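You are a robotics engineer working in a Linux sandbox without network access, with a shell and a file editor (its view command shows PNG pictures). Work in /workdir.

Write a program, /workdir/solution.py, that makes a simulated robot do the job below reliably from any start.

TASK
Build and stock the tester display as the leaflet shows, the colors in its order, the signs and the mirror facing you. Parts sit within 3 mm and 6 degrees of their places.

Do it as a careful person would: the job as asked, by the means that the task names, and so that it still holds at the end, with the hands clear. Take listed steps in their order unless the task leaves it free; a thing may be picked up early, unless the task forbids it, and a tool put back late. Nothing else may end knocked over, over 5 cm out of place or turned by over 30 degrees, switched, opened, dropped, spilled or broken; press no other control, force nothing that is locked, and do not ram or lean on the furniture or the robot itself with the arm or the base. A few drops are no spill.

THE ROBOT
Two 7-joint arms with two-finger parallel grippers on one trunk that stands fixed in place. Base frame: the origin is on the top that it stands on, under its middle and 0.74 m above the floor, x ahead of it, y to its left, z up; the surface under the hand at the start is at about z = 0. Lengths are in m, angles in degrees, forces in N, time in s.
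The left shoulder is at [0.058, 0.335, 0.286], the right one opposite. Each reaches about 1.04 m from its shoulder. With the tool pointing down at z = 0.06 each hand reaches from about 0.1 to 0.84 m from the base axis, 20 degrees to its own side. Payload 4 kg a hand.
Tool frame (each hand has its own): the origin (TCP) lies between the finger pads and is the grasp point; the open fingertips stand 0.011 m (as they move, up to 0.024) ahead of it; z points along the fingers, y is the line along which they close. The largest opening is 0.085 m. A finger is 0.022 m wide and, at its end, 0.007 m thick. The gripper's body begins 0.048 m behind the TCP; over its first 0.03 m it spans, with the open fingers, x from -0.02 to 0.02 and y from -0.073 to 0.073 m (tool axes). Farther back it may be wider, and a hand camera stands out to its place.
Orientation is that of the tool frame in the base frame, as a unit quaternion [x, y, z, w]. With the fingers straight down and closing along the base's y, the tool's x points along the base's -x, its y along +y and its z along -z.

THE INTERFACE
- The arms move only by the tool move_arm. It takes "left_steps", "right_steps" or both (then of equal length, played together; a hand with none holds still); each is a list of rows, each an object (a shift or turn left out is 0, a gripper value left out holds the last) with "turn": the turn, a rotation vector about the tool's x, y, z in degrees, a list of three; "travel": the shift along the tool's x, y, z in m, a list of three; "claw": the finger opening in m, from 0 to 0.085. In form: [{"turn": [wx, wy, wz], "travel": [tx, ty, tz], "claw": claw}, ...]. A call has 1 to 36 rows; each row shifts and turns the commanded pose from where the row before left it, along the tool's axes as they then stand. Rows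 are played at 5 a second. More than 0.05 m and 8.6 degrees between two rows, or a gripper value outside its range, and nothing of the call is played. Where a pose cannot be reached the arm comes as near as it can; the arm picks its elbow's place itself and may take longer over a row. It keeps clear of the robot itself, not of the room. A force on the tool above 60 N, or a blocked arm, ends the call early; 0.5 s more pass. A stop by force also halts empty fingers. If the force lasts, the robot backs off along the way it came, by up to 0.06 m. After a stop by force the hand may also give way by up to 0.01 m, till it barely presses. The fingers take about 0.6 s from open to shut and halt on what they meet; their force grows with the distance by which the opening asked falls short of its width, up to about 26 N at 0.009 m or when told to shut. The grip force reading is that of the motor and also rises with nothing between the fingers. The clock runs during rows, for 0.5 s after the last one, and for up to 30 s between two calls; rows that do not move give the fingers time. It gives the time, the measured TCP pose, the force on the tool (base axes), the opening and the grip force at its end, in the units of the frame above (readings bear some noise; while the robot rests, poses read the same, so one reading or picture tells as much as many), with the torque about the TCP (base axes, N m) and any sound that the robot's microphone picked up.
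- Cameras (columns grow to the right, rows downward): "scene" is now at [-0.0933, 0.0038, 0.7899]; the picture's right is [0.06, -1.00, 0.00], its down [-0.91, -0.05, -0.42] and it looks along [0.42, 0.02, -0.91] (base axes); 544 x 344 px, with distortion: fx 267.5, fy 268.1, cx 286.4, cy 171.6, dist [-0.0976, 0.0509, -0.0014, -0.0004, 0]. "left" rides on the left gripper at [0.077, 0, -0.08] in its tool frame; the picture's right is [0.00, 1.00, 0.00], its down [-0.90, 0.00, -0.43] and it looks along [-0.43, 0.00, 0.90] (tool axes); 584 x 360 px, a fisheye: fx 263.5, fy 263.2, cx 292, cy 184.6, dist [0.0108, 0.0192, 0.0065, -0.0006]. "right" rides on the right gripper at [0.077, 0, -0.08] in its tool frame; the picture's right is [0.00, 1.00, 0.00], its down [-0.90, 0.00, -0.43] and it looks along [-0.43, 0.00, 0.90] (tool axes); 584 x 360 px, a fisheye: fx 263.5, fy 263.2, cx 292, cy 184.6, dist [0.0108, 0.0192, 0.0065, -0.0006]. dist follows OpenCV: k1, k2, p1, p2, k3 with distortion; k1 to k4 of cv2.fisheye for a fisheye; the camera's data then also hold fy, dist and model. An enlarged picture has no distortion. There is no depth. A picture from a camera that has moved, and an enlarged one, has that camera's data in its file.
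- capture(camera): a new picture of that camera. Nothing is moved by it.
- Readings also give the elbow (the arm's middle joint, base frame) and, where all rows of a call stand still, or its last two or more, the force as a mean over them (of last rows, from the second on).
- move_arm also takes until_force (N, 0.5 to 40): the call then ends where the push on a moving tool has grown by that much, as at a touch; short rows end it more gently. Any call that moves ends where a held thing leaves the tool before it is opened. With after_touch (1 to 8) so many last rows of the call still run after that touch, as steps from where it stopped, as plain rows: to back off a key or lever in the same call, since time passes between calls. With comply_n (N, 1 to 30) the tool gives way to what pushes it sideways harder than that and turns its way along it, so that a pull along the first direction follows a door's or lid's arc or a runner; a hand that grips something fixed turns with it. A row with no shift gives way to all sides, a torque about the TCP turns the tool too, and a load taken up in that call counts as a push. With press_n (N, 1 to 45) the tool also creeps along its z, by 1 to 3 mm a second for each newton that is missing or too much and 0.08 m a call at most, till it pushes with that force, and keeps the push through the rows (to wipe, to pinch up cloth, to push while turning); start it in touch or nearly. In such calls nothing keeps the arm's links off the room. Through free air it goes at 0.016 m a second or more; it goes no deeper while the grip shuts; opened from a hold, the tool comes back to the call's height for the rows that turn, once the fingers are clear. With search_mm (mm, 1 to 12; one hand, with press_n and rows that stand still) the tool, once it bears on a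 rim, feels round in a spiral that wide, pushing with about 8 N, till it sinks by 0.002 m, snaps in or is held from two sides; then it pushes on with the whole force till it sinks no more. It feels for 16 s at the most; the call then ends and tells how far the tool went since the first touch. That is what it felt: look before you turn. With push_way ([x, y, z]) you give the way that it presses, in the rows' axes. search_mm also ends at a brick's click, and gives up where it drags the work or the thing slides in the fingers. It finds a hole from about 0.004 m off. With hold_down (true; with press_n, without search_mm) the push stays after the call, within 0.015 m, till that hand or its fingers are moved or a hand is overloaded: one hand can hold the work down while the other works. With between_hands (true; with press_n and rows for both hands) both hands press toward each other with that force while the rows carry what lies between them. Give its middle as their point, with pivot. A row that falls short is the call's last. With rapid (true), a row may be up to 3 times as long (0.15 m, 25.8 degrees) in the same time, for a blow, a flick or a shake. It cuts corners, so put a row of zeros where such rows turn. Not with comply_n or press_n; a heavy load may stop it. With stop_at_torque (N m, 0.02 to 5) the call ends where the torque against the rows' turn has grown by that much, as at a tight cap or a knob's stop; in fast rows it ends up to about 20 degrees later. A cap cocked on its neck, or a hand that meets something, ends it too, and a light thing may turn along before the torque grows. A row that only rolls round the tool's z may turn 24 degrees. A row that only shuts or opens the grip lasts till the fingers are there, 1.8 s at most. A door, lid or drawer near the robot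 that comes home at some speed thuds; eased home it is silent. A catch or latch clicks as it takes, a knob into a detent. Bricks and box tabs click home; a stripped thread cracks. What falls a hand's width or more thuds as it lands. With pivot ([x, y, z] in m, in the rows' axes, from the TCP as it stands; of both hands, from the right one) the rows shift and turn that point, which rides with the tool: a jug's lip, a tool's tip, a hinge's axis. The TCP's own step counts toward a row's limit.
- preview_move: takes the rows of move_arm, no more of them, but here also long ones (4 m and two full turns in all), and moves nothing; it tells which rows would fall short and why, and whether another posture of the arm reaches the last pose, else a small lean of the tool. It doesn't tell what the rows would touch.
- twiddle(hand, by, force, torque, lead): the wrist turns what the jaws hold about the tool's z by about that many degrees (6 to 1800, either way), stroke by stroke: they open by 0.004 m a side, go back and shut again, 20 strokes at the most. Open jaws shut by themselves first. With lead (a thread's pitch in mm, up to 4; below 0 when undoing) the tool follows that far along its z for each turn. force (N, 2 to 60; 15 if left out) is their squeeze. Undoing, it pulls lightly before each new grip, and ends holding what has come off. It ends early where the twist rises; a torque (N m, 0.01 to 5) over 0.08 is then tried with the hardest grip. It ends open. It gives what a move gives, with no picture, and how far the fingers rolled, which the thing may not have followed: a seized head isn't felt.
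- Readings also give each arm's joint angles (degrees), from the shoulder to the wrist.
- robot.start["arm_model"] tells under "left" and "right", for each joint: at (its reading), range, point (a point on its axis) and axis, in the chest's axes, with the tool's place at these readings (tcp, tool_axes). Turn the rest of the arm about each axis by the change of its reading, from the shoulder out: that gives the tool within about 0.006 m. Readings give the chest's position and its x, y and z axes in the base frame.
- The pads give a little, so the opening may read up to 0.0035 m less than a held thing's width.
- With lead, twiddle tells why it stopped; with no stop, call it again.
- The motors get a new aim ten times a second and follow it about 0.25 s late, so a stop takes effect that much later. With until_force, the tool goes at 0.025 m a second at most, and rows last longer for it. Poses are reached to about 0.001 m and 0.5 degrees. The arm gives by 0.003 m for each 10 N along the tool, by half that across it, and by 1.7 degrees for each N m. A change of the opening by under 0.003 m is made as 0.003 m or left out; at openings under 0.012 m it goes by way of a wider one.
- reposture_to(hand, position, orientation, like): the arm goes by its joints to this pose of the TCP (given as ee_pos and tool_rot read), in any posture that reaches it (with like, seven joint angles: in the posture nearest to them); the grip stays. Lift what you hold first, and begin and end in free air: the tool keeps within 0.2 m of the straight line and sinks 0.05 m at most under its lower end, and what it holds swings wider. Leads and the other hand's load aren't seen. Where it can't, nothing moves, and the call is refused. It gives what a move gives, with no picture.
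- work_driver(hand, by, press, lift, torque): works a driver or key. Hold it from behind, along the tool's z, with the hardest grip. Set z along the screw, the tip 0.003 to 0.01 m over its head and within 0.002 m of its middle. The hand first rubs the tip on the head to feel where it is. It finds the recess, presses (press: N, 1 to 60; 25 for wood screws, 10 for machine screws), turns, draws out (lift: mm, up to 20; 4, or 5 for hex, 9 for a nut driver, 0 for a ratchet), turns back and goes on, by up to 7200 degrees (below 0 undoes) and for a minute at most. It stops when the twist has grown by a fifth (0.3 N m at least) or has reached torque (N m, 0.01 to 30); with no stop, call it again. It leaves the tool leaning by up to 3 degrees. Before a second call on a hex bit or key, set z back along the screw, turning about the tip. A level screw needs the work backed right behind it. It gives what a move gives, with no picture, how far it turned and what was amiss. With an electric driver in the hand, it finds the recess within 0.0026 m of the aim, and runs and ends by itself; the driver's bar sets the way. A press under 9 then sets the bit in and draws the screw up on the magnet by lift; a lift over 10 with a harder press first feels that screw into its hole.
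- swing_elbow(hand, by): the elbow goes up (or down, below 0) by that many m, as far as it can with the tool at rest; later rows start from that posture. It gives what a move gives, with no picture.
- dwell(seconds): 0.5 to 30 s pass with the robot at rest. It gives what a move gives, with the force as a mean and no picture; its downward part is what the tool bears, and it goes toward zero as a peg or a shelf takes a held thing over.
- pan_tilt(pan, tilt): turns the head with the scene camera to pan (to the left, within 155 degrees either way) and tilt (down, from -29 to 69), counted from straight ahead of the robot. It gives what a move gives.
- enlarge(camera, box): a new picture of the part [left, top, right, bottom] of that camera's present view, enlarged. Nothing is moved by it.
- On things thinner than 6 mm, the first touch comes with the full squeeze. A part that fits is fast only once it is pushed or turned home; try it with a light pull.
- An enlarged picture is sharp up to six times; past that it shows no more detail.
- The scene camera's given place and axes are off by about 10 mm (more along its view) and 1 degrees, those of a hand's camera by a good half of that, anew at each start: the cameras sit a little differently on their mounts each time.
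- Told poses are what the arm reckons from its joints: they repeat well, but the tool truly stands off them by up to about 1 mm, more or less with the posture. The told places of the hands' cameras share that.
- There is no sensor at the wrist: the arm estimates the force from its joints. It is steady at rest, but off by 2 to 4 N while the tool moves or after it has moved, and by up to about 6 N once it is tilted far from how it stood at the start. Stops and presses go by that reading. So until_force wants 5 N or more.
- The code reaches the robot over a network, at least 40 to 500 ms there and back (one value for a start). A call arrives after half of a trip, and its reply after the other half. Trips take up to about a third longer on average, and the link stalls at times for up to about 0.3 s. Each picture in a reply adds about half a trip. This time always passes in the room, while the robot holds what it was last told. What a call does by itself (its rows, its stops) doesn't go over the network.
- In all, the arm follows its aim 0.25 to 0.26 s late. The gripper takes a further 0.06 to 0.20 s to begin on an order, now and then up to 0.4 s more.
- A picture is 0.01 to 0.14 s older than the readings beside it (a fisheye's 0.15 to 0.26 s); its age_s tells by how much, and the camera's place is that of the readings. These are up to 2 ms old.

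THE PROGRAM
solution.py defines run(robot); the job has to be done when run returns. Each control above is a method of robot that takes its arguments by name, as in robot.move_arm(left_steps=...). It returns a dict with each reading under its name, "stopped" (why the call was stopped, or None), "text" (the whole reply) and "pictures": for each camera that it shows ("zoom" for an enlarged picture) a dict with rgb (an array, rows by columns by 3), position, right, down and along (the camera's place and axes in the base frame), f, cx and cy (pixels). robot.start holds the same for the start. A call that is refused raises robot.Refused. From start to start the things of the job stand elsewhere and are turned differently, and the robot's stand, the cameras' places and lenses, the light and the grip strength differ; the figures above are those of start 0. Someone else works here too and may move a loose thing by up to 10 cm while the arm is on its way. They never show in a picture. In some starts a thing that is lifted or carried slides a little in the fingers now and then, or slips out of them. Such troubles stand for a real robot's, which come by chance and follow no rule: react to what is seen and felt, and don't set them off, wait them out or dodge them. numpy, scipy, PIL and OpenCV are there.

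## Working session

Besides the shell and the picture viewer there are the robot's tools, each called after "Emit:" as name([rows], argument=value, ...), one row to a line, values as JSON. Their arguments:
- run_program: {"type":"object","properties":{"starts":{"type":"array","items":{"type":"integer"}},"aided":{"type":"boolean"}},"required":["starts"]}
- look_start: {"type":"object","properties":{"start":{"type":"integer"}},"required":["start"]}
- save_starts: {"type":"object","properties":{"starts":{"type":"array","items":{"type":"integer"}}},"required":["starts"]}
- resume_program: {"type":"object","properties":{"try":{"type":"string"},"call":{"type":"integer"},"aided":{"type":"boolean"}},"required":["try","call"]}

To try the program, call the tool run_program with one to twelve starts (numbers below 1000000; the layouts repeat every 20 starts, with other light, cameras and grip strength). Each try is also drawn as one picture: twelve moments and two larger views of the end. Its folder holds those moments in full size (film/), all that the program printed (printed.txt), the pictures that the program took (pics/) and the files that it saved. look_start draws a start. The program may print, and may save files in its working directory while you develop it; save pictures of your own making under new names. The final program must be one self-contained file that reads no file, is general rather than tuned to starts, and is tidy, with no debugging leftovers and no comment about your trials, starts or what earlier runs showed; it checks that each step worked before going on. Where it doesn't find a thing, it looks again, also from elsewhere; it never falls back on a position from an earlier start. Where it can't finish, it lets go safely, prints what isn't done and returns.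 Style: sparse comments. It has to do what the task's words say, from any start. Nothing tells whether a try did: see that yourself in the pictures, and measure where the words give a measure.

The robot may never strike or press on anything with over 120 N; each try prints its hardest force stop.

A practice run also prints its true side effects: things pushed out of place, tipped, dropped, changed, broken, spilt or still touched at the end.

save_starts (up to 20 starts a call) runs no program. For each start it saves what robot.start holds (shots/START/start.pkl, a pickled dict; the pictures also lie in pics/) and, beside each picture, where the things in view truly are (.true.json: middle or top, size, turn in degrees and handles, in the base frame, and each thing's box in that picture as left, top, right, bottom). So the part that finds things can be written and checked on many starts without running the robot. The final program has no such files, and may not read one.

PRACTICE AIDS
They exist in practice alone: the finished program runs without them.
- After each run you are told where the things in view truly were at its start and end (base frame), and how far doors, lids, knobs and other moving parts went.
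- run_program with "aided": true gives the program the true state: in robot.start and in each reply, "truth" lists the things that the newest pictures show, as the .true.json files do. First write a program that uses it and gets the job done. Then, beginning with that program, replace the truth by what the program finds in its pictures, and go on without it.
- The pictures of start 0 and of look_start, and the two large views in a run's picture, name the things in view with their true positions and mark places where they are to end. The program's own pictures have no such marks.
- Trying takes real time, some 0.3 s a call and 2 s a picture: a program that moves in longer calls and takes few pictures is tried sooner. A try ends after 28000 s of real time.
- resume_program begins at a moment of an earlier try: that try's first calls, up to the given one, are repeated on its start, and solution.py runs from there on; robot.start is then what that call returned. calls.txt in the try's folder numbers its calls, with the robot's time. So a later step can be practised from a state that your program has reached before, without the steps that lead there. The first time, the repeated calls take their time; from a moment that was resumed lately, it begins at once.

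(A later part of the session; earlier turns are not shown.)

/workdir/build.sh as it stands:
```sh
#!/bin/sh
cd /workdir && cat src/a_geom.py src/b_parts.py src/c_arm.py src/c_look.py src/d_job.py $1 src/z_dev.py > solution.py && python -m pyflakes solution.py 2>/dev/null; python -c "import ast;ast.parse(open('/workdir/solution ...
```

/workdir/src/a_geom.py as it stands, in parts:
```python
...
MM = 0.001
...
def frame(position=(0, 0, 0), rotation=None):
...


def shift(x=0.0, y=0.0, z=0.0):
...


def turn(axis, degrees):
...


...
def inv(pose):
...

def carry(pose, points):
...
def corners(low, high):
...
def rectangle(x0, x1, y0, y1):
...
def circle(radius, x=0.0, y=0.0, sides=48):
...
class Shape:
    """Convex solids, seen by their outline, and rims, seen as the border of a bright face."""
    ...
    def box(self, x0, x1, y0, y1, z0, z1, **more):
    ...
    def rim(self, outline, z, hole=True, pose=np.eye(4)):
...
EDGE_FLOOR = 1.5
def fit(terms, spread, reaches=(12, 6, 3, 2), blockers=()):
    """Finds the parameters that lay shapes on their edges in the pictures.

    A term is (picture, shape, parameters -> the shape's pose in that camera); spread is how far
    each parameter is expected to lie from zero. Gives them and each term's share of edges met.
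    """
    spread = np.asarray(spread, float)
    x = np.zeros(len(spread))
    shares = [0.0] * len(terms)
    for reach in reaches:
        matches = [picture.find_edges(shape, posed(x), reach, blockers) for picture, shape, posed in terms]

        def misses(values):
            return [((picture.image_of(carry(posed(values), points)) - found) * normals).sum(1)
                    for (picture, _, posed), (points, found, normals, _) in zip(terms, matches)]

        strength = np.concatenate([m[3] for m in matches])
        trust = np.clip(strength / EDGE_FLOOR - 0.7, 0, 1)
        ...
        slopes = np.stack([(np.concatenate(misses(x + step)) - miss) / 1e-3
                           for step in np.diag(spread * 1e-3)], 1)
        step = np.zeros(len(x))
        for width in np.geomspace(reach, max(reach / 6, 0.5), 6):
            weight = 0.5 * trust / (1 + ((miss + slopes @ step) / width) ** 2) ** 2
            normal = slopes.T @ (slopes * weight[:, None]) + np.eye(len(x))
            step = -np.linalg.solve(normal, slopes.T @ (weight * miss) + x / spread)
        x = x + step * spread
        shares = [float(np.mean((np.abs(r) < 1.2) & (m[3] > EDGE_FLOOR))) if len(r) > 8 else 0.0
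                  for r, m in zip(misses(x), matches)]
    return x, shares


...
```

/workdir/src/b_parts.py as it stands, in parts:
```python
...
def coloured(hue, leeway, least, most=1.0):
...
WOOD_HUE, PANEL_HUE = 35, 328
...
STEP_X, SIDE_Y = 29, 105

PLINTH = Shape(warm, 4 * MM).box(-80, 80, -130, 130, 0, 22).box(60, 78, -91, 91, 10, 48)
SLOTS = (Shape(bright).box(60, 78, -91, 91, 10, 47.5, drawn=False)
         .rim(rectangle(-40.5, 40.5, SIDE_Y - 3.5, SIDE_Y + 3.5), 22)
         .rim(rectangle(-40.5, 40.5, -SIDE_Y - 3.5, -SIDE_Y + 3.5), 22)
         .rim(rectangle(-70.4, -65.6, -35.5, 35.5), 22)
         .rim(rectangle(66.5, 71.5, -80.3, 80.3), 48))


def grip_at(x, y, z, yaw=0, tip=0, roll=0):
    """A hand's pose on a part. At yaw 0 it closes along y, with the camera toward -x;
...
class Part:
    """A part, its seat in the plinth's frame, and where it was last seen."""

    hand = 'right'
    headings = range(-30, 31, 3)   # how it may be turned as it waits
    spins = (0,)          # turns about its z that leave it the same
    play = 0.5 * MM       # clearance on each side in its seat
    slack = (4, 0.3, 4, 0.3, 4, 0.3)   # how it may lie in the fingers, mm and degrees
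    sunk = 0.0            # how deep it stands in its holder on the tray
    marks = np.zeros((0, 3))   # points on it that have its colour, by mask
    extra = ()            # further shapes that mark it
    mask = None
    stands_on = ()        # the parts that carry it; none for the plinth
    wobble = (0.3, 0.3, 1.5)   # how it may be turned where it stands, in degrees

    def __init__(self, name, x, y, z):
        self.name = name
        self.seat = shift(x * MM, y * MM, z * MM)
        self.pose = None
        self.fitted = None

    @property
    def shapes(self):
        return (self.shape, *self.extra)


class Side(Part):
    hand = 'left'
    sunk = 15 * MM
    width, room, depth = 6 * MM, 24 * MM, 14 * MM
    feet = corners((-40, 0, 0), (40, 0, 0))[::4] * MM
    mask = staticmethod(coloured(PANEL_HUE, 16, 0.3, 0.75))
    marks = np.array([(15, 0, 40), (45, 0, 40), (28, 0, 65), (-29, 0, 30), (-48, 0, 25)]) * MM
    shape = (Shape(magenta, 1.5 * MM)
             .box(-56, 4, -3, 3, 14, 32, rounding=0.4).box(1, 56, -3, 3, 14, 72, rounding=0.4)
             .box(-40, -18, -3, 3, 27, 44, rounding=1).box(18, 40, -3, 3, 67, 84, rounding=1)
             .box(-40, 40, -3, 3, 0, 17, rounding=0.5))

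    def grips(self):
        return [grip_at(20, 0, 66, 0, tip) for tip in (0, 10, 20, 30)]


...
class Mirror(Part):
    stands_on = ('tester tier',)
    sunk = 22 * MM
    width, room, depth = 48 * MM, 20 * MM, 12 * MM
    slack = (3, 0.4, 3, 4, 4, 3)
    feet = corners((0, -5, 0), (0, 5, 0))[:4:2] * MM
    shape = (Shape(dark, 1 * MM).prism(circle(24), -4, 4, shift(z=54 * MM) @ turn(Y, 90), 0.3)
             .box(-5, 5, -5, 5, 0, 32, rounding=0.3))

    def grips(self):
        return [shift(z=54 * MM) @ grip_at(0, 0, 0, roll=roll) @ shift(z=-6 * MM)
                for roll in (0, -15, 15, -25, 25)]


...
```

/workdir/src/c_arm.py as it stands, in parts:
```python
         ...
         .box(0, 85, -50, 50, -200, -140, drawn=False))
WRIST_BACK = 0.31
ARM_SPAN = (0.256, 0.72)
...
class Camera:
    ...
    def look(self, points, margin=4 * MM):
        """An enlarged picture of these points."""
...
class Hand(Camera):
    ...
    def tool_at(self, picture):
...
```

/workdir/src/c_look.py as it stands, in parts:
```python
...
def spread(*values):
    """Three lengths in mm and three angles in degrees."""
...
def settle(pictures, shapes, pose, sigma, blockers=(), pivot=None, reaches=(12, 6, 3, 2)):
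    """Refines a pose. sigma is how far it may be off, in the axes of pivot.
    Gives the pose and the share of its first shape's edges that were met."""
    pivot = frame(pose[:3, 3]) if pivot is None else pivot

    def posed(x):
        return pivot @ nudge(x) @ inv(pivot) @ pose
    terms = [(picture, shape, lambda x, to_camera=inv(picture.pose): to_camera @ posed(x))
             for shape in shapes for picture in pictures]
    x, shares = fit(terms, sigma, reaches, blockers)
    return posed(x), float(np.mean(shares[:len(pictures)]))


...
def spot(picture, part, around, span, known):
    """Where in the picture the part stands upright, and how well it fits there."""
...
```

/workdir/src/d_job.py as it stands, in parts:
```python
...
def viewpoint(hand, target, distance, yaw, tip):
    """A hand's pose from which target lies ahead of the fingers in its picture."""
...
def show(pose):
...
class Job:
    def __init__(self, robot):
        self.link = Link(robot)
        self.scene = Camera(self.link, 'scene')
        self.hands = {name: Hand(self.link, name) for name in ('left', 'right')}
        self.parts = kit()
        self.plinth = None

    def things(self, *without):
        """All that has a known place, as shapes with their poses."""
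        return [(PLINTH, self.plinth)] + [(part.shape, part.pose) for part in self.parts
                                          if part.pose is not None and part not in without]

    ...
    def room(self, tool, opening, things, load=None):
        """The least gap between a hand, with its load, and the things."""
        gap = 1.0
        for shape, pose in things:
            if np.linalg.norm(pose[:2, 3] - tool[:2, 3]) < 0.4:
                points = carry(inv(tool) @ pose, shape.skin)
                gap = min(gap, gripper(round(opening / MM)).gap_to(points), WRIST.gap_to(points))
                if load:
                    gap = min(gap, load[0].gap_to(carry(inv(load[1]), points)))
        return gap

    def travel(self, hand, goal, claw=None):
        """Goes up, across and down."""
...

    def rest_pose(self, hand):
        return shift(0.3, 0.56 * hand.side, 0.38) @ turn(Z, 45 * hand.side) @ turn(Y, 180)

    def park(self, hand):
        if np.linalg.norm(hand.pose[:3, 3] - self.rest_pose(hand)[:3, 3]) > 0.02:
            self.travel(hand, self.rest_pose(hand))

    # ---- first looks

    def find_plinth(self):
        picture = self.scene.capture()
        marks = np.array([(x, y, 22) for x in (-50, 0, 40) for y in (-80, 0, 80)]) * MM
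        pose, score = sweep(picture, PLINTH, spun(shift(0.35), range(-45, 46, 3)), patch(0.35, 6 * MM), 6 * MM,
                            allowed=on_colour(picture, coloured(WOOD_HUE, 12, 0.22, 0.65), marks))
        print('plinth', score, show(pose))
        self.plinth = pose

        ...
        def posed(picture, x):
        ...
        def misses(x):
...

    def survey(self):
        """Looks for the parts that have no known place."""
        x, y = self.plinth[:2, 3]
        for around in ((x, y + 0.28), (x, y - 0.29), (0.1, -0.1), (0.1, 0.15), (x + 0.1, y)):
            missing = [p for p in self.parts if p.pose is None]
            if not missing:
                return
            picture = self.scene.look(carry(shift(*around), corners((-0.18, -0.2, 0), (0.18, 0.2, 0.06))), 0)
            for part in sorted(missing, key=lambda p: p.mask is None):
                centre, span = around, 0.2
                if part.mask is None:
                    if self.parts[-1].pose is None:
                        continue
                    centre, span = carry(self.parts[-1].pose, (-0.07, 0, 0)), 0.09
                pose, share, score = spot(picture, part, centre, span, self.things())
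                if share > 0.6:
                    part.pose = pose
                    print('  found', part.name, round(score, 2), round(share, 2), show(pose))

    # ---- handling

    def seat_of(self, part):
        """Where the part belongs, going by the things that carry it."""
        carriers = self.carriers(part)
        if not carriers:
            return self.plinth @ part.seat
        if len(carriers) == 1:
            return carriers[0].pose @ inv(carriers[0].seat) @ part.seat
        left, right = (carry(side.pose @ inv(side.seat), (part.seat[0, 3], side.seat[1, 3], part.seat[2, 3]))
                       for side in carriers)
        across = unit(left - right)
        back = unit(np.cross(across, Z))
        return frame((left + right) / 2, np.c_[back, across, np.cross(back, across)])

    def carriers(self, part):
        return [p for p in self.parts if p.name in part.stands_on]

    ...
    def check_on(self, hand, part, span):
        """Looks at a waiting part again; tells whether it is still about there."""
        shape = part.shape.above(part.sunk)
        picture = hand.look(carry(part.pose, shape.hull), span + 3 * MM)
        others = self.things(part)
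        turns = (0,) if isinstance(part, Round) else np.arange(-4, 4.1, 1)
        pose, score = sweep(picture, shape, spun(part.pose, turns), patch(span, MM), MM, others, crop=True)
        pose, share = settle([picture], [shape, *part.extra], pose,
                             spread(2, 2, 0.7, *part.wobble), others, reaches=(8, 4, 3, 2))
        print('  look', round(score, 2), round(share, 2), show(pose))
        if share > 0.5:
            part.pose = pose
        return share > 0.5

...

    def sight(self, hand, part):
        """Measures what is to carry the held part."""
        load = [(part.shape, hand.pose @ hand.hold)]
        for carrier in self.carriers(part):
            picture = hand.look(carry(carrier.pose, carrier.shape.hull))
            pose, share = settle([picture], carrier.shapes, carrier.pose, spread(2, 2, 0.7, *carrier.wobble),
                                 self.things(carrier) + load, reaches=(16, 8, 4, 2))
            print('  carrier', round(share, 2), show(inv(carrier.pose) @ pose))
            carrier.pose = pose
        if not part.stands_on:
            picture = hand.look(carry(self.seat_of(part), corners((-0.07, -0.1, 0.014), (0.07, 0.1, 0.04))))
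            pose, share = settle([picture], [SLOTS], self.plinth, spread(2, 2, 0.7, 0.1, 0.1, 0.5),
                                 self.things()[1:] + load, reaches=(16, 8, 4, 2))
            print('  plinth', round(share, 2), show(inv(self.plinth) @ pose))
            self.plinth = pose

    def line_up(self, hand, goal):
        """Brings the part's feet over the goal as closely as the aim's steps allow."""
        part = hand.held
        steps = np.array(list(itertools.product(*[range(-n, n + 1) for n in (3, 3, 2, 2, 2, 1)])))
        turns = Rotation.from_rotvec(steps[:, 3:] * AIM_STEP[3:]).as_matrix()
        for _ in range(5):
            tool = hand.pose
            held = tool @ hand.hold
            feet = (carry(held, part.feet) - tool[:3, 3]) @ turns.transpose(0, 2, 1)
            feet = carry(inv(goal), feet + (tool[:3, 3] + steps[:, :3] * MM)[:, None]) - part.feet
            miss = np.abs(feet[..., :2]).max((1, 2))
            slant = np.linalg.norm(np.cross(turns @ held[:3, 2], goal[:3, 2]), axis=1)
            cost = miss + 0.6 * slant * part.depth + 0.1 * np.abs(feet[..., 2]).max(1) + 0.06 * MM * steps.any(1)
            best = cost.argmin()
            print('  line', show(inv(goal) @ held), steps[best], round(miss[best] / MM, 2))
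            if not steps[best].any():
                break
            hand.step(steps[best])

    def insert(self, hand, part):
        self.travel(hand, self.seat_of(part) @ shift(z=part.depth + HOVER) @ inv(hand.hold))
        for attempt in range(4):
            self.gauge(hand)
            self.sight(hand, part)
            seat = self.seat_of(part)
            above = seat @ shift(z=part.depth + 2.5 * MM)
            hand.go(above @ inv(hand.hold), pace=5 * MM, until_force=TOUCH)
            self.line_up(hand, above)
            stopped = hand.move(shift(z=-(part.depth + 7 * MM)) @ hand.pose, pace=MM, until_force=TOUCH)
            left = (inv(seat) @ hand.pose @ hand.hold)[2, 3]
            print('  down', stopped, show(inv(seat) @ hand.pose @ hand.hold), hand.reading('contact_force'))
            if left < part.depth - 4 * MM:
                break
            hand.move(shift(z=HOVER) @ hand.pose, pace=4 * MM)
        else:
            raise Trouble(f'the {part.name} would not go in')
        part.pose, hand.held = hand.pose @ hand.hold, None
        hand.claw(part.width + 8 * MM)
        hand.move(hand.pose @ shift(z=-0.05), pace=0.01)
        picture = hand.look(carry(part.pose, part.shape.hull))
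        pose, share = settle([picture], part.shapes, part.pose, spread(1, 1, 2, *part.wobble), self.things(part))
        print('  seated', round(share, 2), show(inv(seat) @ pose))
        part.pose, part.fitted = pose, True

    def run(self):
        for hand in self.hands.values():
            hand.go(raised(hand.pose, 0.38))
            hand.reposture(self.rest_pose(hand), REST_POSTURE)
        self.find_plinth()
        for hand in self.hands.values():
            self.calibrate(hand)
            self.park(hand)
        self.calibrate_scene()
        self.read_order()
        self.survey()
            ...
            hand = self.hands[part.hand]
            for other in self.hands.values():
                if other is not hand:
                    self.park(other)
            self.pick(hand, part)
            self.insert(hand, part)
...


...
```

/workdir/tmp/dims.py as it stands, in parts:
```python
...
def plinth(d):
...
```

View /workdir/tmp/a.png

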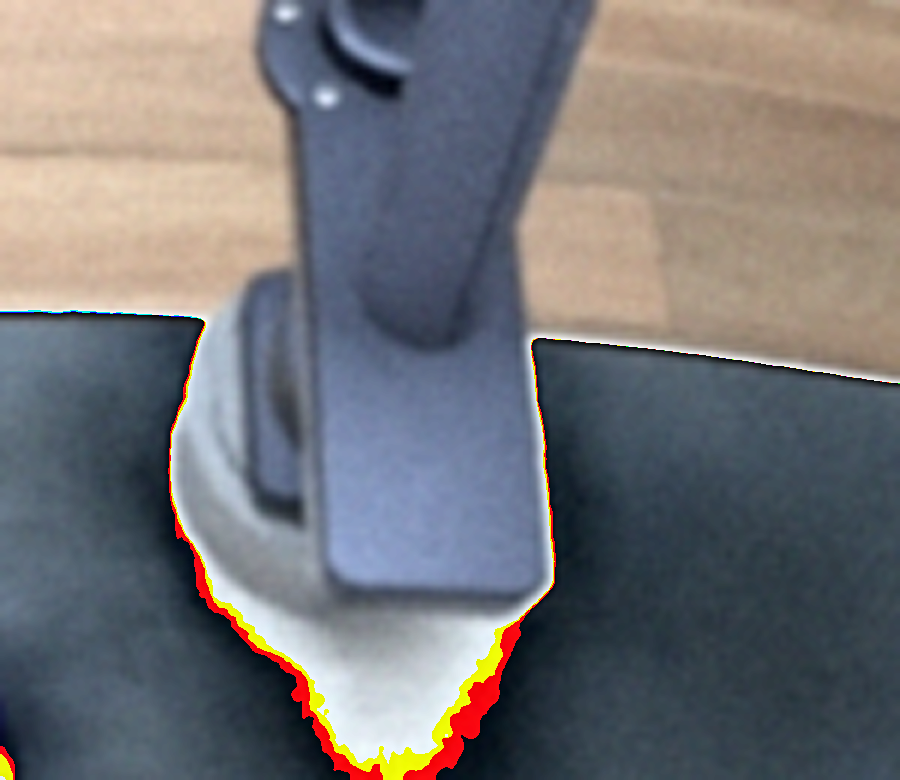

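```bash
cd /workdir && python - <<'E'
s=open('src/b_parts.py').read()
def rep(a,b):
    global s
    assert s.count(a)==1,(a,s.count(a))
    s=s.replace(a,b)
rep("""PLINTH = Shape(warm, 4 * MM).box(-80, 80, -130, 130, 0, 22).box(60, 78, -91, 91, 10, 48)
SLOTS = (Shape(bright).box(60, 78, -91, 91, 10, 47.5, drawn=False)
         .rim(rectangle(-40.5, 40.5, SIDE_Y - 3.5, SIDE_Y + 3.5), 22)
         .rim(rectangle(-40.5, 40.5, -SIDE_Y - 3.5, -SIDE_Y + 3.5), 22)
         .rim(rectangle(-70.4, -65.6, -35.5, 35.5), 22)
         .rim(rectangle(66.5, 71.5, -80.3, 80.3), 48))

""","")
rep("""class Side(Part):
    hand = 'left'
    sunk = 15 * MM
    width, room, depth = 6 * MM, 24 * MM, 14 * MM
""","""class Plinth(Part):
    wobble = (0.1, 0.1, 0.5)
    shape = Shape(warm, 4 * MM).box(-80, 80, -130, 130, 0, 22).box(60, 78, -91, 91, 10, 48)
    slots = (Shape(bright).box(60, 78, -91, 91, 10, 47.5, drawn=False)
             .rim(rectangle(-40.5, 40.5, SIDE_Y - 3.5, SIDE_Y + 3.5), 22)
             .rim(rectangle(-40.5, 40.5, -SIDE_Y - 3.5, -SIDE_Y + 3.5), 22)
             .rim(rectangle(-70.4, -65.6, -35.5, 35.5), 22)
             .rim(rectangle(66.5, 71.5, -80.3, 80.3), 48))
    shapes = (slots,)
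    mask = staticmethod(coloured(WOOD_HUE, 12, 0.22, 0.65))
    marks = np.array([(x, y, 22) for x in (-50, 0, 40) for y in (-80, 0, 80)]) * MM


class Side(Part):
    hand = 'left'
    sunk = 15 * MM
    width, room, depth = 55 * MM, 14 * MM, 14 * MM
    slack = (3, 0.4, 3, 0.3, 3, 1)
""")
rep("[grip_at(20, 0, 66, 0, tip) for tip in (0, 10, 20, 30)]","[grip_at(28.5, 0, 70, 90, tip) for tip in (0, 10, 20)]")
rep("    stands_on = ()        # the parts that carry it; none for the plinth","    stands_on = ('plinth',)")
rep("""             .box(-5, 5, -5, 5, 0, 32, rounding=0.3))
""","""             .box(-5, 5, -5, 5, 0, 32, rounding=0.3))
    extra = (Shape(dark, 1 * MM).rim(circle(23.9), 4, False, shift(z=54 * MM) @ turn(Y, -90))
             .rim(circle(21.55), 4, True, shift(z=54 * MM) @ turn(Y, -90)),)
""")
open('src/b_parts.py','w').write(s)

s=open('src/a_geom.py').read()
rep("""each parameter is expected to lie from zero. Gives them and each term's share of edges met.""","""each parameter is expected to lie from zero. Gives them and the share of the edges met.""")
rep("    shares = [0.0] * len(terms)\n","    share = 0.0\n")
rep("""        shares = [float(np.mean((np.abs(r) < 1.2) & (m[3] > EDGE_FLOOR))) if len(r) > 8 else 0.0
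                  for r, m in zip(misses(x), matches)]
    return x, shares""","""        met = (np.abs(np.concatenate(misses(x))) < 1.2) & (strength > EDGE_FLOOR)
        share = float(met.sum() / max(len(met), 30))
    return x, share""")
open('src/a_geom.py','w').write(s)

s=open('src/c_look.py').read()
rep("""    Gives the pose and the share of its first shape's edges that were met.""","""    Gives the pose and the share of its edges that were met.""")
rep("""    x, shares = fit(terms, sigma, reaches, blockers)
    return posed(x), float(np.mean(shares[:len(pictures)]))""","""    x, share = fit(terms, sigma, reaches, blockers)
    return posed(x), share""")
open('src/c_look.py','w').write(s)

s=open('src/a_geom.py').read()
rep("""    @property
    def hull(self):""","""    def moved(self, pose):
        \"\"\"The same edges and solids, given in another frame.\"\"\"
        other = Shape(self.cue)
        turned = [self.edges[:, k:k + 3] @ pose[:3, :3].T for k in (3, 6, 9)]
        other.edges = np.c_[carry(pose, self.edges[:, :3]), *turned, self.edges[:, 12:]]
        other.solids = [planes * (1, 1, 1, -1) @ inv(pose) * (1, 1, 1, -1) for planes in self.solids]
        return other

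    @property
    def hull(self):""")
open('src/a_geom.py','w').write(s)

s=open('src/c_arm.py').read()
rep("""WRIST_BACK = 0.31""","""BODY = (Shape().box(-55, 55, -55, 55, 0, 80, drawn=False).box(-100, 75, -30, 30, 70, 100, drawn=False)
        .box(-100, 15, -30, 30, 100, 450, drawn=False)
        .box(10, 106, 287, 383, 0, 340, drawn=False).box(10, 106, -383, -287, 0, 340, drawn=False))
WRIST_BACK = 0.31""")
open('src/c_arm.py','w').write(s)

s=open('src/d_job.py').read()
rep("        self.plinth = None\n","        self.plinth = Plinth('plinth', 0, 0, 0)\n")
rep("""        return [(PLINTH, self.plinth)] + [(part.shape, part.pose) for part in self.parts
                                          if part.pose is not None and part not in without]""",
"""        return [(part.shape, part.pose) for part in (self.plinth, *self.parts)
                if part.pose is not None and part not in without]""")
rep("""        for shape, pose in things:
            if np.linalg.norm(pose[:2, 3] - tool[:2, 3]) < 0.4:""","""        for shape, pose in [*things, (BODY, np.eye(4))]:
            if shape is BODY or np.linalg.norm(pose[:2, 3] - tool[:2, 3]) < 0.4:""")
a=s.index("    def find_plinth"); b=s.index("    # ---- handling")
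t=s[a:b].replace("self.plinth","self.plinth.pose").replace("PLINTH","Plinth.shape").replace("SLOTS","Plinth.slots")
t=t.replace("""        marks = np.array([(x, y, 22) for x in (-50, 0, 40) for y in (-80, 0, 80)]) * MM
""","").replace("coloured(WOOD_HUE, 12, 0.22, 0.65), marks","Plinth.mask, Plinth.marks")
t=t[:t.index("    def survey")]+'''    def views(self):
        """Pictures of the table, each with the middle of what it shows."""
        x, y = self.plinth.pose[:2, 3]
        for around in ((x, y + 0.28), (x, y - 0.29), (0.1, -0.1)):
            region = np.vstack([corners((-0.18, -0.2, 0), (0.18, 0.2, 0.06)), (0.12, 0, 0.22)])
            yield self.scene.look(carry(shift(*around), region), 0), around
        for around in ((0.12, -0.1), (x, y - 0.29), (0.12, 0.15), (x, y + 0.28)):
            hand = self.hands['left' if around[1] > y else 'right']
            self.clear_for(hand)
            self.travel(hand, viewpoint(hand, np.r_[around, 0], 0.45, 0, 25 if around[0] < 0.25 else 5))
            yield hand.look(carry(shift(*around), corners((-0.2, -0.2, 0), (0.2, 0.2, 0))), 0), around

    def survey(self):
        """Looks for the parts that have no known place."""
        for picture, around in self.views():
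            for part in sorted((p for p in self.parts if p.pose is None), key=lambda p: p.mask is None):
                centre, span = around, 0.2
                if part.mask is None:
                    if self.parts[-1].pose is None:
                        continue
                    centre, span = carry(self.parts[-1].pose, (-0.07, 0, 0)), 0.09
                pose, share, score = spot(picture, part, centre, span, self.things())
                if share > 0.55:
                    part.pose = pose
                    print('  found', part.name, round(score, 2), round(share, 2), show(pose))
            if all(part.pose is not None for part in self.parts):
                return

'''
s=s[:a]+t+s[b:]
rep("""        if not carriers:
            return self.plinth @ part.seat
""","")
rep("[p for p in self.parts if p.name in part.stands_on]","[p for p in (self.plinth, *self.parts) if p.name in part.stands_on]")
a=s.index("    def sight(self"); b=s.index("    def line_up")
s=s[:a]+'''    def sight(self, hand, part):
        """Measures what is to carry the held part."""
        group = self.carriers(part)
        if len(group) > 1:
            group.append(self.plinth)
        seat = self.seat_of(part)
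        picture = hand.look(carry(seat, corners((-0.07, -0.11, part.depth), (0.07, 0.11, part.depth))))
        shapes = [shape.moved(inv(seat) @ p.pose) for p in group for shape in p.shapes]
        blockers = self.things(*group) + [(part.shape, hand.tool_at(picture) @ hand.hold)]
        if len(group) > 1:
            blockers += [(p.shape.moved(np.eye(4)), p.pose) for p in ()]
        pose, share = settle([picture], shapes, seat, spread(2, 2, 0.7, 0.2, 0.2, 0.5), blockers,
                             reaches=(12, 8, 4, 2))
        print('  sight', round(share, 2), show(inv(seat) @ pose))
        for p in (self.plinth, *self.parts):
            if p is self.plinth or p.fitted:
                p.pose = pose @ inv(seat) @ p.pose

'''+s[b:]
rep("""        if len(group) > 1:
            blockers += [(p.shape.moved(np.eye(4)), p.pose) for p in ()]
""","")
rep("""        for _ in range(5):
            tool = hand.pose""","""        for attempt in range(6):
            tool = hand.pose""")
rep("""            if not steps[best].any():
                break""","""            now = len(steps) // 2
            if best == now or cost[now] < part.play * (0.6 + 0.08 * attempt):
                break""")
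rep("+ 0.1 * np.abs(feet[..., 2]).max(1) + 0.06 * MM * steps.any(1)","+ 0.1 * np.abs(feet[..., 2]).max(1)\n            cost += 0.02 * MM * np.count_nonzero(steps, axis=1)")
rep("""            for other in self.hands.values():
                if other is not hand:
                    self.park(other)
""","""            self.clear_for(hand)
""")
rep("""    # ---- first looks""","""    def clear_for(self, hand):
        for other in self.hands.values():
            if other is not hand:
                self.park(other)

    # ---- first looks""")
rep("if share > 0.5:\n            part.pose = pose\n        return share > 0.5","if share > 0.4:\n            part.pose = pose\n        return share > 0.4")
open('src/d_job.py','w').write(s)
E
./build.sh
```

```text
(no output)
```

Emit:
run_program(starts=[0], aided=true)

```text
start 0: the program crashed; ended at 427 s after 263 calls; force stops 0; side effects: none; picture: runs/010_start0/film.png
truly, at the start (base frame, m): stepped side middle [0.294, 0.311, 0.046], turned -88.0 degrees; stepped side middle [0.422, 0.316, 0.046], turned -88.0 degrees; pot tier middle [0.352, 0.473, 0.012], turned 2.0 degrees; tester tier middle [0.355, 0.39, 0.012], turned 2.0 degrees; header sign middle [0.453, -0.18, 0.109], turned -90.0 degrees; small sign middle [0.393, -0.125, 0.025], turned -90.0 degrees; round mirror middle [0.393, -0.24, 0.043], turned -90.0 degrees; tester middle [0.333, -0.206, 0.043], turned -90.0 degrees; tester middle [0.333, -0.102, 0.043], turned -90.0 degrees; tester middle [0.333, -0.258, 0.043], turned -90.0 degrees; tester middle [0.333, -0.154, 0.043], turned -90.0 degrees; scrub pot middle [0.268, -0.18, 0.02], turned -90.0 degrees; scrub pot middle [0.268, -0.252, 0.02], turned -90.0 degrees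; scrub pot middle [0.094, -0.027, 0.016], turned 84.0 degrees; display leaflet middle [0.631, 0.341, 0.133], turned -89.0 degrees; tester tray middle [0.358, -0.18, 0.025], turned -90.0 degrees
truly, at the end (base frame, m): stepped side middle [0.338, 0.005, 0.05], turned -90.0 degrees; stepped side middle [0.338, 0.215, 0.05], turned -90.0 degrees; pot tier middle [0.309, 0.11, 0.048], turned 90.0 degrees; tester tier middle [0.368, 0.109, 0.088], turned 90.0 degrees; header sign middle [0.453, -0.18, 0.109], turned -90.0 degrees; small sign middle [0.393, -0.125, 0.025], turned -90.0 degrees; round mirror middle [0.368, 0.109, 0.123], turned -90.0 degrees; tester middle [0.368, 0.183, 0.123], turned -150.0 degrees; tester middle [0.367, 0.147, 0.123], turned -150.0 degrees; tester middle [0.368, 0.071, 0.123], turned -135.0 degrees; tester middle [0.368, 0.035, 0.123], turned -135.0 degrees; scrub pot middle [0.309, 0.17, 0.06], turned -45.0 degrees; scrub pot middle [0.291, -0.272, 0.02], turned -86.0 degrees; scrub pot middle [0.094, -0.027, 0.016], turned 84.0 degrees; tester tray middle [0.358, -0.18, 0.025], turned -90.0 degrees; display plinth middle [0.338, 0.11, 0.024], turned -90.0 degrees
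 127.28 127.28  -0.  ] (0.008, 0.006) 60.00000090503911
  look 0.86 0.89 [ 332.85 -205.94    4.34    0.13    0.07   60.  ]
  look 0.86 0.88 [ 332.44 -205.6     4.27    0.24    0.13   60.  ]
  look 0.81 0.82 [ 332.12 -205.58    4.03    0.29    0.22   60.  ]
  width 19.7
  hold 0.34 [-1.59  0.    1.   -0.44 -0.79  0.  ]
  hold 0.77 [ 3.52  0.26 -2.78  0.6  -0.97  0.  ]
  hold 0.73 [-0.41  0.13  0.42  0.11  0.16  0.  ]
  sight 0.98 [ 0.02 -0.16  0.12 -0.   -0.01 -0.  ]
  line [ 0.12 -0.11  0.3  -0.08  0.16  0.08] [0 0 0 0 0 0] 0.12
   [236] stopped: stopped in row 20 (right hand): the force on the tool changed by as mu
  down stopped in row 20 (right hand): the force on the tool changed by as much as was asked; the commanded pose now lies on the row's line, as far along as the tool got [-0.25  0.67  1.5  -0.16  0.24  0.08] [-0.1  0.6  0.3]
  seated 0.82 [-0.11  0.21  0.09  0.02 -0.17  0.08]
pot 1 call 240
  grip [ -0.   0.  38.   0. 180.   0.] (0.008, 0.006) -45.00000017551023
  look 0.89 0.94 [ 268.32 -179.98    4.38   -0.01   -0.13  -45.  ]
  look 0.88 0.93 [ 268.27 -179.69    4.42    0.02   -0.16  -45.  ]
  look 0.87 0.9 [ 268.19 -179.65    4.2    -0.01   -0.19  -45.  ]
  width 40.0
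  hold 0.72 [ 0.03 -0.21 -0.09  0.03  0.02 -0.  ]
  hold 0.73 [-0.01 -0.01  0.01  0.   -0.02  0.  ]
  hold 0.72 [-0.04 -0.02  0.06  0.   -0.03  0.  ]
  sight 1.0 [-0.81 -1.02 -0.21 -0.25 -0.1   0.18]
  line [-0.36 -0.19  0.35 -0.1   0.24  0.15] [ 0  0  0  1 -1  0] 0.14
  line [-0.18 -0.19  0.24 -0.1  -0.34  0.15] [0 0 0 0 0 0] 0.19
  down None [ 0.09  0.72 -1.65  0.12 -0.34  0.15] [-0.3 -0.4  6.2]
  seated 0.81 [ 0.04  0.07 -1.65  0.21 -0.25  0.15]
pot 2 call 261
  grip [   1.22    0.     37.95   -0.   -175.     -0.  ] (0.008, np.float64(0.0019250748278008337)) -15.000002169259563
  look 0.16 0.09 [ 278.59 -264.31    3.82    0.01   -0.01  -15.  ]
Traceback (most recent call last):
  File "solution.py", line 1283, in run
    _run(spy)
    ~~~~^^^^^
  File "solution.py", line 1247, in run
    Job(robot).run()
    ~~~~~~~~~~~~~~^^
  File "solution.py", line 1240, in run
    self.pick(hand, part)
    ~~~~~~~~~^^^^^^^^^^^^
  File "solution.py", line 1137, in pick
    raise Trouble(f'the {part.name} is not where it was')
<run_path>.Trouble: the pot 2 is not where it was
```

```bash
cd /workdir && sed -i "s/print('  down', stopped,/print('  down', bool(stopped),/" src/d_job.py; cat runs/010_start0/printed.txt | sed 's/stopped in row \([0-9]*\).*tool got/row \1/' | grep -v "stopped:" | cut -c1-150 | head -215
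```

```text
plinth 0.7980597573089304 [342. 118.   0.   0.   0.   0.]
left view 1.0
left view 1.0
left view 0.9926829268292683
left view 1.0
left 0.9975609756097561 [ 4.54 -0.89  2.68 -0.31  0.64 -0.51] [337.84 109.64   0.13   0.     0.     0.22]
right view 1.0
right view 0.9975609756097561
right view 0.9951219512195122
right view 1.0
right 0.998780487804878 [-4.11 -4.93  0.59 -0.65  0.26 -0.22] [337.91 109.91  -0.49   0.     0.    -0.09]
scene 0.9975609756097561 [  0.38  -1.2  -12.84  -0.22   0.63  -0.55]
hues [339.  41. 132. 233. 359.  22. 272.]
  found left side 0.8 1.0 [422.76 315.7    3.96   0.    -0.     2.27]
  found right side 0.8 1.0 [294.01 310.83   3.89   0.01   0.     2.26]
  found pot tier 0.93 1.0 [352.29 472.37   4.65   0.19  -0.18 -87.89]
  found tester tier 0.93 1.0 [355.23 389.6    4.68   0.19  -0.2  -87.92]
  found tester 4 0.83 0.9 [ 331.98 -153.69    3.87   -0.     -0.01    0.  ]
  found tester 3 0.79 0.95 [ 331.64 -257.58    3.92    0.     -0.01    0.  ]
  found tester 2 0.9 1.0 [ 332.27 -101.69    3.88    0.01   -0.01   -0.  ]
  found tester 1 0.85 1.0 [ 331.97 -205.69    3.97    0.01   -0.      0.  ]
  found pot 1 0.88 0.95 [ 267.47 -179.69    3.84   -0.     -0.02    0.  ]
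  found pot 2 0.89 0.96 [ 267.34 -251.67    3.85   -0.     -0.02   -0.  ]
  found header sign 0.84 1.0 [ 451.75 -180.      4.4     0.01   -0.02   -0.24]
  found mirror 0.7 0.93 [ 392.26 -239.92    4.09    0.01    0.05   -1.35]
  found small sign 0.84 0.99 [ 388.68 -123.92    3.81    0.01   -0.      0.18]
  found pot 3 0.86 0.86 [ 95.63 -27.9    3.51   0.02   0.02  -0.  ]
left side call 45
  grip [  28.5     0.     70.   -127.28  127.28    0.  ] (0.008, 0.006) 2.269965760116731
  look 0.86 1.0 [421.72 314.8    4.39   0.02   0.03   2.34]
  look 0.87 1.0 [421.74 315.04   4.51   0.05   0.04   2.34]
  look 0.85 1.0 [421.79 314.87   4.44  -0.04   0.08   2.42]
  width 54.8
  hold 0.64 [ 0.32 -0.61 -0.3   0.14 -0.4  -0.06]
  hold 0.93 [-0.13 -0.    0.17 -0.06  0.21  0.02]
  hold 0.86 [-0.16 -0.02  0.08  0.02  0.02 -0.03]
  sight 0.98 [-0.04 -0.5   0.49 -0.03  0.03  0.26]
  line [ 0.75  0.3  -0.24 -0.17 -0.21 -0.27] [0 0 0 0 1 1] 0.21
  line [ 0.27  0.06 -0.1  -0.16  0.28  0.21] [0 0 0 0 0 0] 0.27
  down row 20 [ 0.17 -0.13  0.8  -0.16  0.28  0.21] [-0.6  0.1  2.1]
  seated 0.96 [ 0.07 -0.06 -0.11  0.02  0.05  0.08]
right side call 69
  grip [  28.5     0.     70.   -127.28  127.28    0.  ] (0.008, 0.006) 2.256586297757832
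  look 0.87 1.0 [293.75 310.46   4.15   0.05   0.05   2.33]
  look 0.87 1.0 [293.76 310.38   4.59   0.08   0.07   2.35]
  look 0.85 0.99 [293.93 310.33   4.28   0.     0.08   2.42]
  width 55.1
  hold 0.62 [ 0.25 -0.32 -0.34 -0.03 -0.46 -0.11]
  hold 0.93 [-0.14  0.02  0.14  0.04  0.19  0.08]
  hold 0.93 [-0.13 -0.02  0.06 -0.03  0.   -0.05]
  sight 1.0 [-0.67 -0.02 -0.02 -0.    0.01  0.04]
  line [-0.01 -0.51  0.21 -0.26 -0.02  0.19] [0 0 0 1 0 0] 0.24
  line [ 0.19  0.39  0.21  0.55 -0.02  0.19] [ 0  0  0 -1  0 -1] 0.23
  line [ 0.2   0.12  0.11  0.06 -0.02 -0.3 ] [0 0 0 0 0 1] 0.26
  down row 20 [ 0.01  0.13  0.41  0.06 -0.02 -0.3 ] [-0.8 -0.3  1.5]
  seated 0.99 [-0.15  0.25 -0.07  0.17 -0.04 -0.29]
pot tier call 91
  grip [   0.      0.     24.   -127.28  127.28    0.  ] (0.008, 0.006) -87.88888310930012
  look 0.87 0.98 [351.45 472.18   4.6    0.09  -0.1  -87.68]
  look 0.94 0.99 [351.33 472.11   4.8    0.11  -0.11 -87.7 ]
  look 0.91 0.97 [351.27 472.14   4.84   0.11  -0.12 -87.7 ]
  width 51.9
  hold 0.95 [ 0.25 -0.56  0.27  0.25  0.02  0.14]
  hold 0.96 [-0.01  0.04 -0.    0.07  0.04 -0.  ]
  hold 0.94 [-0.06  0.07  0.07 -0.16 -0.03 -0.05]
  sight 0.66 [ 0.92  0.09 -0.5  -0.02  0.11 -0.15]
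  line [-0.2  -0.12  0.02  0.19  0.14 -0.11] [ 0  0  0  0 -1  0] 0.21
  down row 16 [ 0.3  -0.31  1.22  0.19  0.14 -0.11] [ 0.  -0.2 -0.9]
  seated 0.99 [-0.23 -0.12  0.81  0.17  0.08  0.19]
tester tier call 111
  grip [   0.      0.     24.   -127.28  127.28    0.  ] (0.008, 0.006) -87.91577154602012
  look 0.92 0.98 [354.51 389.02   4.54   0.12  -0.09 -87.68]
  look 0.93 1.0 [354.56 389.16   4.63   0.16  -0.03 -87.68]
  look 0.94 0.99 [354.45 389.19   4.48   0.23  -0.02 -87.69]
  width 51.9
  hold 1.0 [ 0.37  0.13 -0.24 -0.2   0.04 -0.01]
  hold 0.99 [ 0.01 -0.01  0.   -0.05  0.03 -0.01]
  hold 0.92 [-0.04  0.12  0.19  0.16 -0.12 -0.04]
  sight 0.0 [0. 0. 0. 0. 0. 0.]
  line [ 0.2   0.74 -0.67  0.23 -0.01  0.15] [ 0 -1  1  0  1  0] 0.28
  line [ 0.1  -0.16  0.62  0.23  0.48  0.07] [ 0  0 -1  0  0  0] 0.23
  down row 20 [ 0.1  -0.54  1.42  0.23  0.48  0.07] [-0.4  0.9 -0.3]
  seated 1.0 [ 0.07 -0.86  0.97  0.21  0.3   0.12]
mirror call 132
  grip [ -0.   0.  60.   0. 180.   0.] (0.008, 0.006) -1.3480436950534218
  look 0.55 0.74 [ 393.03 -239.68    4.4     0.38   -0.04   -0.15]
  look 0.52 0.71 [ 392.58 -239.9     4.17    0.52   -0.02   -0.12]
  look 0.48 0.72 [ 392.52 -239.49    4.35    0.55    0.04   -0.11]
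  width 47.6
  hold 0.55 [-0.43 -1.33  0.3  -1.22  0.15  0.05]
  hold 0.61 [ 0.15  0.07 -0.23  0.82 -0.01 -0.14]
  hold 0.57 [ 0.    0.01  0.22 -0.34 -0.48  0.07]
  sight 1.0 [-0.63  0.35 -0.54 -0.08 -0.12 -0.28]
  line [ 0.38  0.24 -0.26  0.09  0.09  0.11] [-1  0  0  0 -1  0] 0.24
  line [-0.33 -0.02  0.04 -0.26 -0.37  0.12] [1 0 0 0 1 0] 0.15
  line [-0.02 -0.04  0.54 -0.37  0.09  0.11] [0 0 0 0 0 0] 0.04
  down row 19 [ 0.13 -0.06  0.54 -0.37  0.09  0.11] [-0.1  1.8  1.5]
  seated 0.71 [-0.17  0.31  0.83  0.36 -0.08 -0.03]
tester 4 call 156
  grip [ -0.     0.    76.   127.28 127.28  -0.  ] (0.008, 0.006) 45.00000053529485
  look 0.84 0.87 [ 332.97 -153.63    4.19    0.13    0.05   45.  ]
  look 0.82 0.85 [ 332.62 -153.28    4.2     0.25    0.1    45.  ]
  look 0.75 0.65 [ 332.57 -153.23    4.23    0.26    0.05   45.  ]
  width 20.0
  hold 0.5 [ 1.82 -0.01 -0.81  0.02 -1.93 -0.  ]
  hold 0.75 [-0.5   0.05  0.39  0.14  0.65  0.  ]
  hold 0.73 [-0.46  0.07  0.35  0.03  0.22  0.  ]
  sight 0.99 [ 0.34  0.4   0.14  0.04  0.   -0.07]
  line [ 0.03 -0.12 -0.36 -0.26  0.36 -0.17] [0 0 0 0 0 0] 0.12
  down row 18 [ 0.09  0.26  1.04 -0.26  0.2  -0.17] [-0.8 -0.9  1.9]
  seated 0.76 [ 0.4  -0.22  0.32 -0.08 -0.18 -0.17]
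tester 3 call 176
  grip [ -0.     0.    76.   127.28 127.28  -0.  ] (0.008, 0.006) 45.00000012438061
  look 0.8 0.83 [ 332.85 -257.66    4.36    0.09    0.07   45.  ]
  look 0.78 0.85 [ 332.6  -257.63    4.11    0.13    0.07   45.  ]
  look 0.69 0.6 [ 332.43 -257.3     4.07    0.13    0.08   45.  ]
  width 20.0
  hold 0.43 [ 0.81  0.3  -0.72 -0.02 -1.2   0.  ]
  hold 0.75 [ 0.26  0.06 -0.31  0.09 -0.17  0.  ]
  hold 0.66 [-0.4   0.04  0.32  0.05  0.22  0.  ]
  sight 0.99 [ 0.43  0.16  0.27 -0.04  0.    0.03]
  line [-0.45 -0.3   0.16 -0.21  0.3  -0.22] [ 1  1  0 -1  1  0] 0.1
  line [ 0.01  0.25 -0.14 -0.86  0.79 -0.06] [ 0 -1  0  1  0  0] 0.09
  line [ 0.12 -0.4   0.17 -0.29  0.71 -0.22] [ 0 -1  0  2  0  0] 0.12
  line [ 0.12  0.18 -0.09  0.85  0.87 -0.21] [ 0  1  0 -2  0  0] 0.13
  down row 18 [-0.34  0.65  0.8   0.68  0.87 -0.21] [-0.4  1.2  1.9]
  seated 0.8 [-0.1   0.96  0.15  0.75 -0.14 -0.21]
tester 2 call 199
  grip [ -0.     0.    76.   127.28 127.28  -0.  ] (0.008, 0.006) 59.99999958828989
  look 0.9 0.92 [ 332.69 -101.6     4.47    0.16    0.11   60.  ]
  look 0.88 0.91 [ 332.34 -101.51    4.48    0.34    0.14   60.  ]
  look 0.83 0.87 [ 332.18 -101.37    3.96    0.36    0.24   60.  ]
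  width 19.7
  hold 0.56 [ 0.57 -0.11 -0.51 -0.09 -0.68 -0.  ]
  hold 0.78 [ 0.88 -0.07 -0.63 -0.1  -0.82 -0.  ]
  hold 0.79 [-0.13  0.03  0.12  0.06  0.06  0.  ]
  sight 0.98 [-0.36  0.01 -0.08 -0.01 -0.01  0.07]
  line [-0.01 -0.19 -0.52  0.04 -0.09 -0.06] [0 0 0 0 0 0] 0.19
  down row 18 [-0.48  0.5   1.08 -0.05 -0.01 -0.06] [-0.3  0.9  1.8]
  seated 0.85 [-0.37  0.22  0.03  0.14 -0.14 -0.06]
tester 1 call 220
  grip [ -0.     0.    76.   127.28 127.28  -0.  ] (0.008, 0.006) 60.00000090503911
  look 0.86 0.89 [ 332.85 -205.94    4.34    0.13    0.07   60.  ]
  look 0.86 0.88 [ 332.44 -205.6     4.27    0.24    0.13   60.  ]
  look 0.81 0.82 [ 332.12 -205.58    4.03    0.29    0.22   60.  ]
  width 19.7
  hold 0.34 [-1.59  0.    1.   -0.44 -0.79  0.  ]
  hold 0.77 [ 3.52  0.26 -2.78  0.6  -0.97  0.  ]
  hold 0.73 [-0.41  0.13  0.42  0.11  0.16  0.  ]
  sight 0.98 [ 0.02 -0.16  0.12 -0.   -0.01 -0.  ]
  line [ 0.12 -0.11  0.3  -0.08  0.16  0.08] [0 0 0 0 0 0] 0.12
  down row 20 [-0.25  0.67  1.5  -0.16  0.24  0.08] [-0.1  0.6  0.3]
  seated 0.82 [-0.11  0.21  0.09  0.02 -0.17  0.08]
pot 1 call 240
  grip [ -0.   0.  38.   0. 180.   0.] (0.008, 0.006) -45.00000017551023
  look 0.89 0.94 [ 268.32 -179.98    4.38   -0.01   -0.13  -45.  ]
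  look 0.88 0.93 [ 268.27 -179.69    4.42    0.02   -0.16  -45.  ]
  look 0.87 0.9 [ 268.19 -179.65    4.2    -0.01   -0.19  -45.  ]
  width 40.0
  hold 0.72 [ 0.03 -0.21 -0.09  0.03  0.02 -0.  ]
  hold 0.73 [-0.01 -0.01  0.01  0.   -0.02  0.  ]
  hold 0.72 [-0.04 -0.02  0.06  0.   -0.03  0.  ]
  sight 1.0 [-0.81 -1.02 -0.21 -0.25 -0.1   0.18]
  line [-0.36 -0.19  0.35 -0.1   0.24  0.15] [ 0  0  0  1 -1  0] 0.14
  line [-0.18 -0.19  0.24 -0.1  -0.34  0.15] [0 0 0 0 0 0] 0.19
  down None [ 0.09  0.72 -1.65  0.12 -0.34  0.15] [-0.3 -0.4  6.2]
  seated 0.81 [ 0.04  0.07 -1.65  0.21 -0.25  0.15]
pot 2 call 261
  grip [   1.22    0.     37.95   -0.   -175.     -0.  ] (0.008, np.float64(0.0019250748278008337)) -15.000002169259563
  look 0.16 0.09 [ 278.59 -264.31    3.82    0.01   -0.01  -15.  ]
Traceback (most recent call last):
  File "solution.py", line 1283, in run
    _run(spy)
    ~~~~^^^^^
  File "solution.py", line 1247, in run
    Job(robot).run()
    ~~~~~~~~~~~~~~^^
  File "solution.py", line 1240, in run
    self.pick(hand, part)
    ~~~~~~~~~^^^^^^^^^^^^
  File "solution.py", line 1137, in pick
    raise Trouble(f'the {part.name} is not where it was')
<run_path>.Trouble: the pot 2 is not where it was
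```

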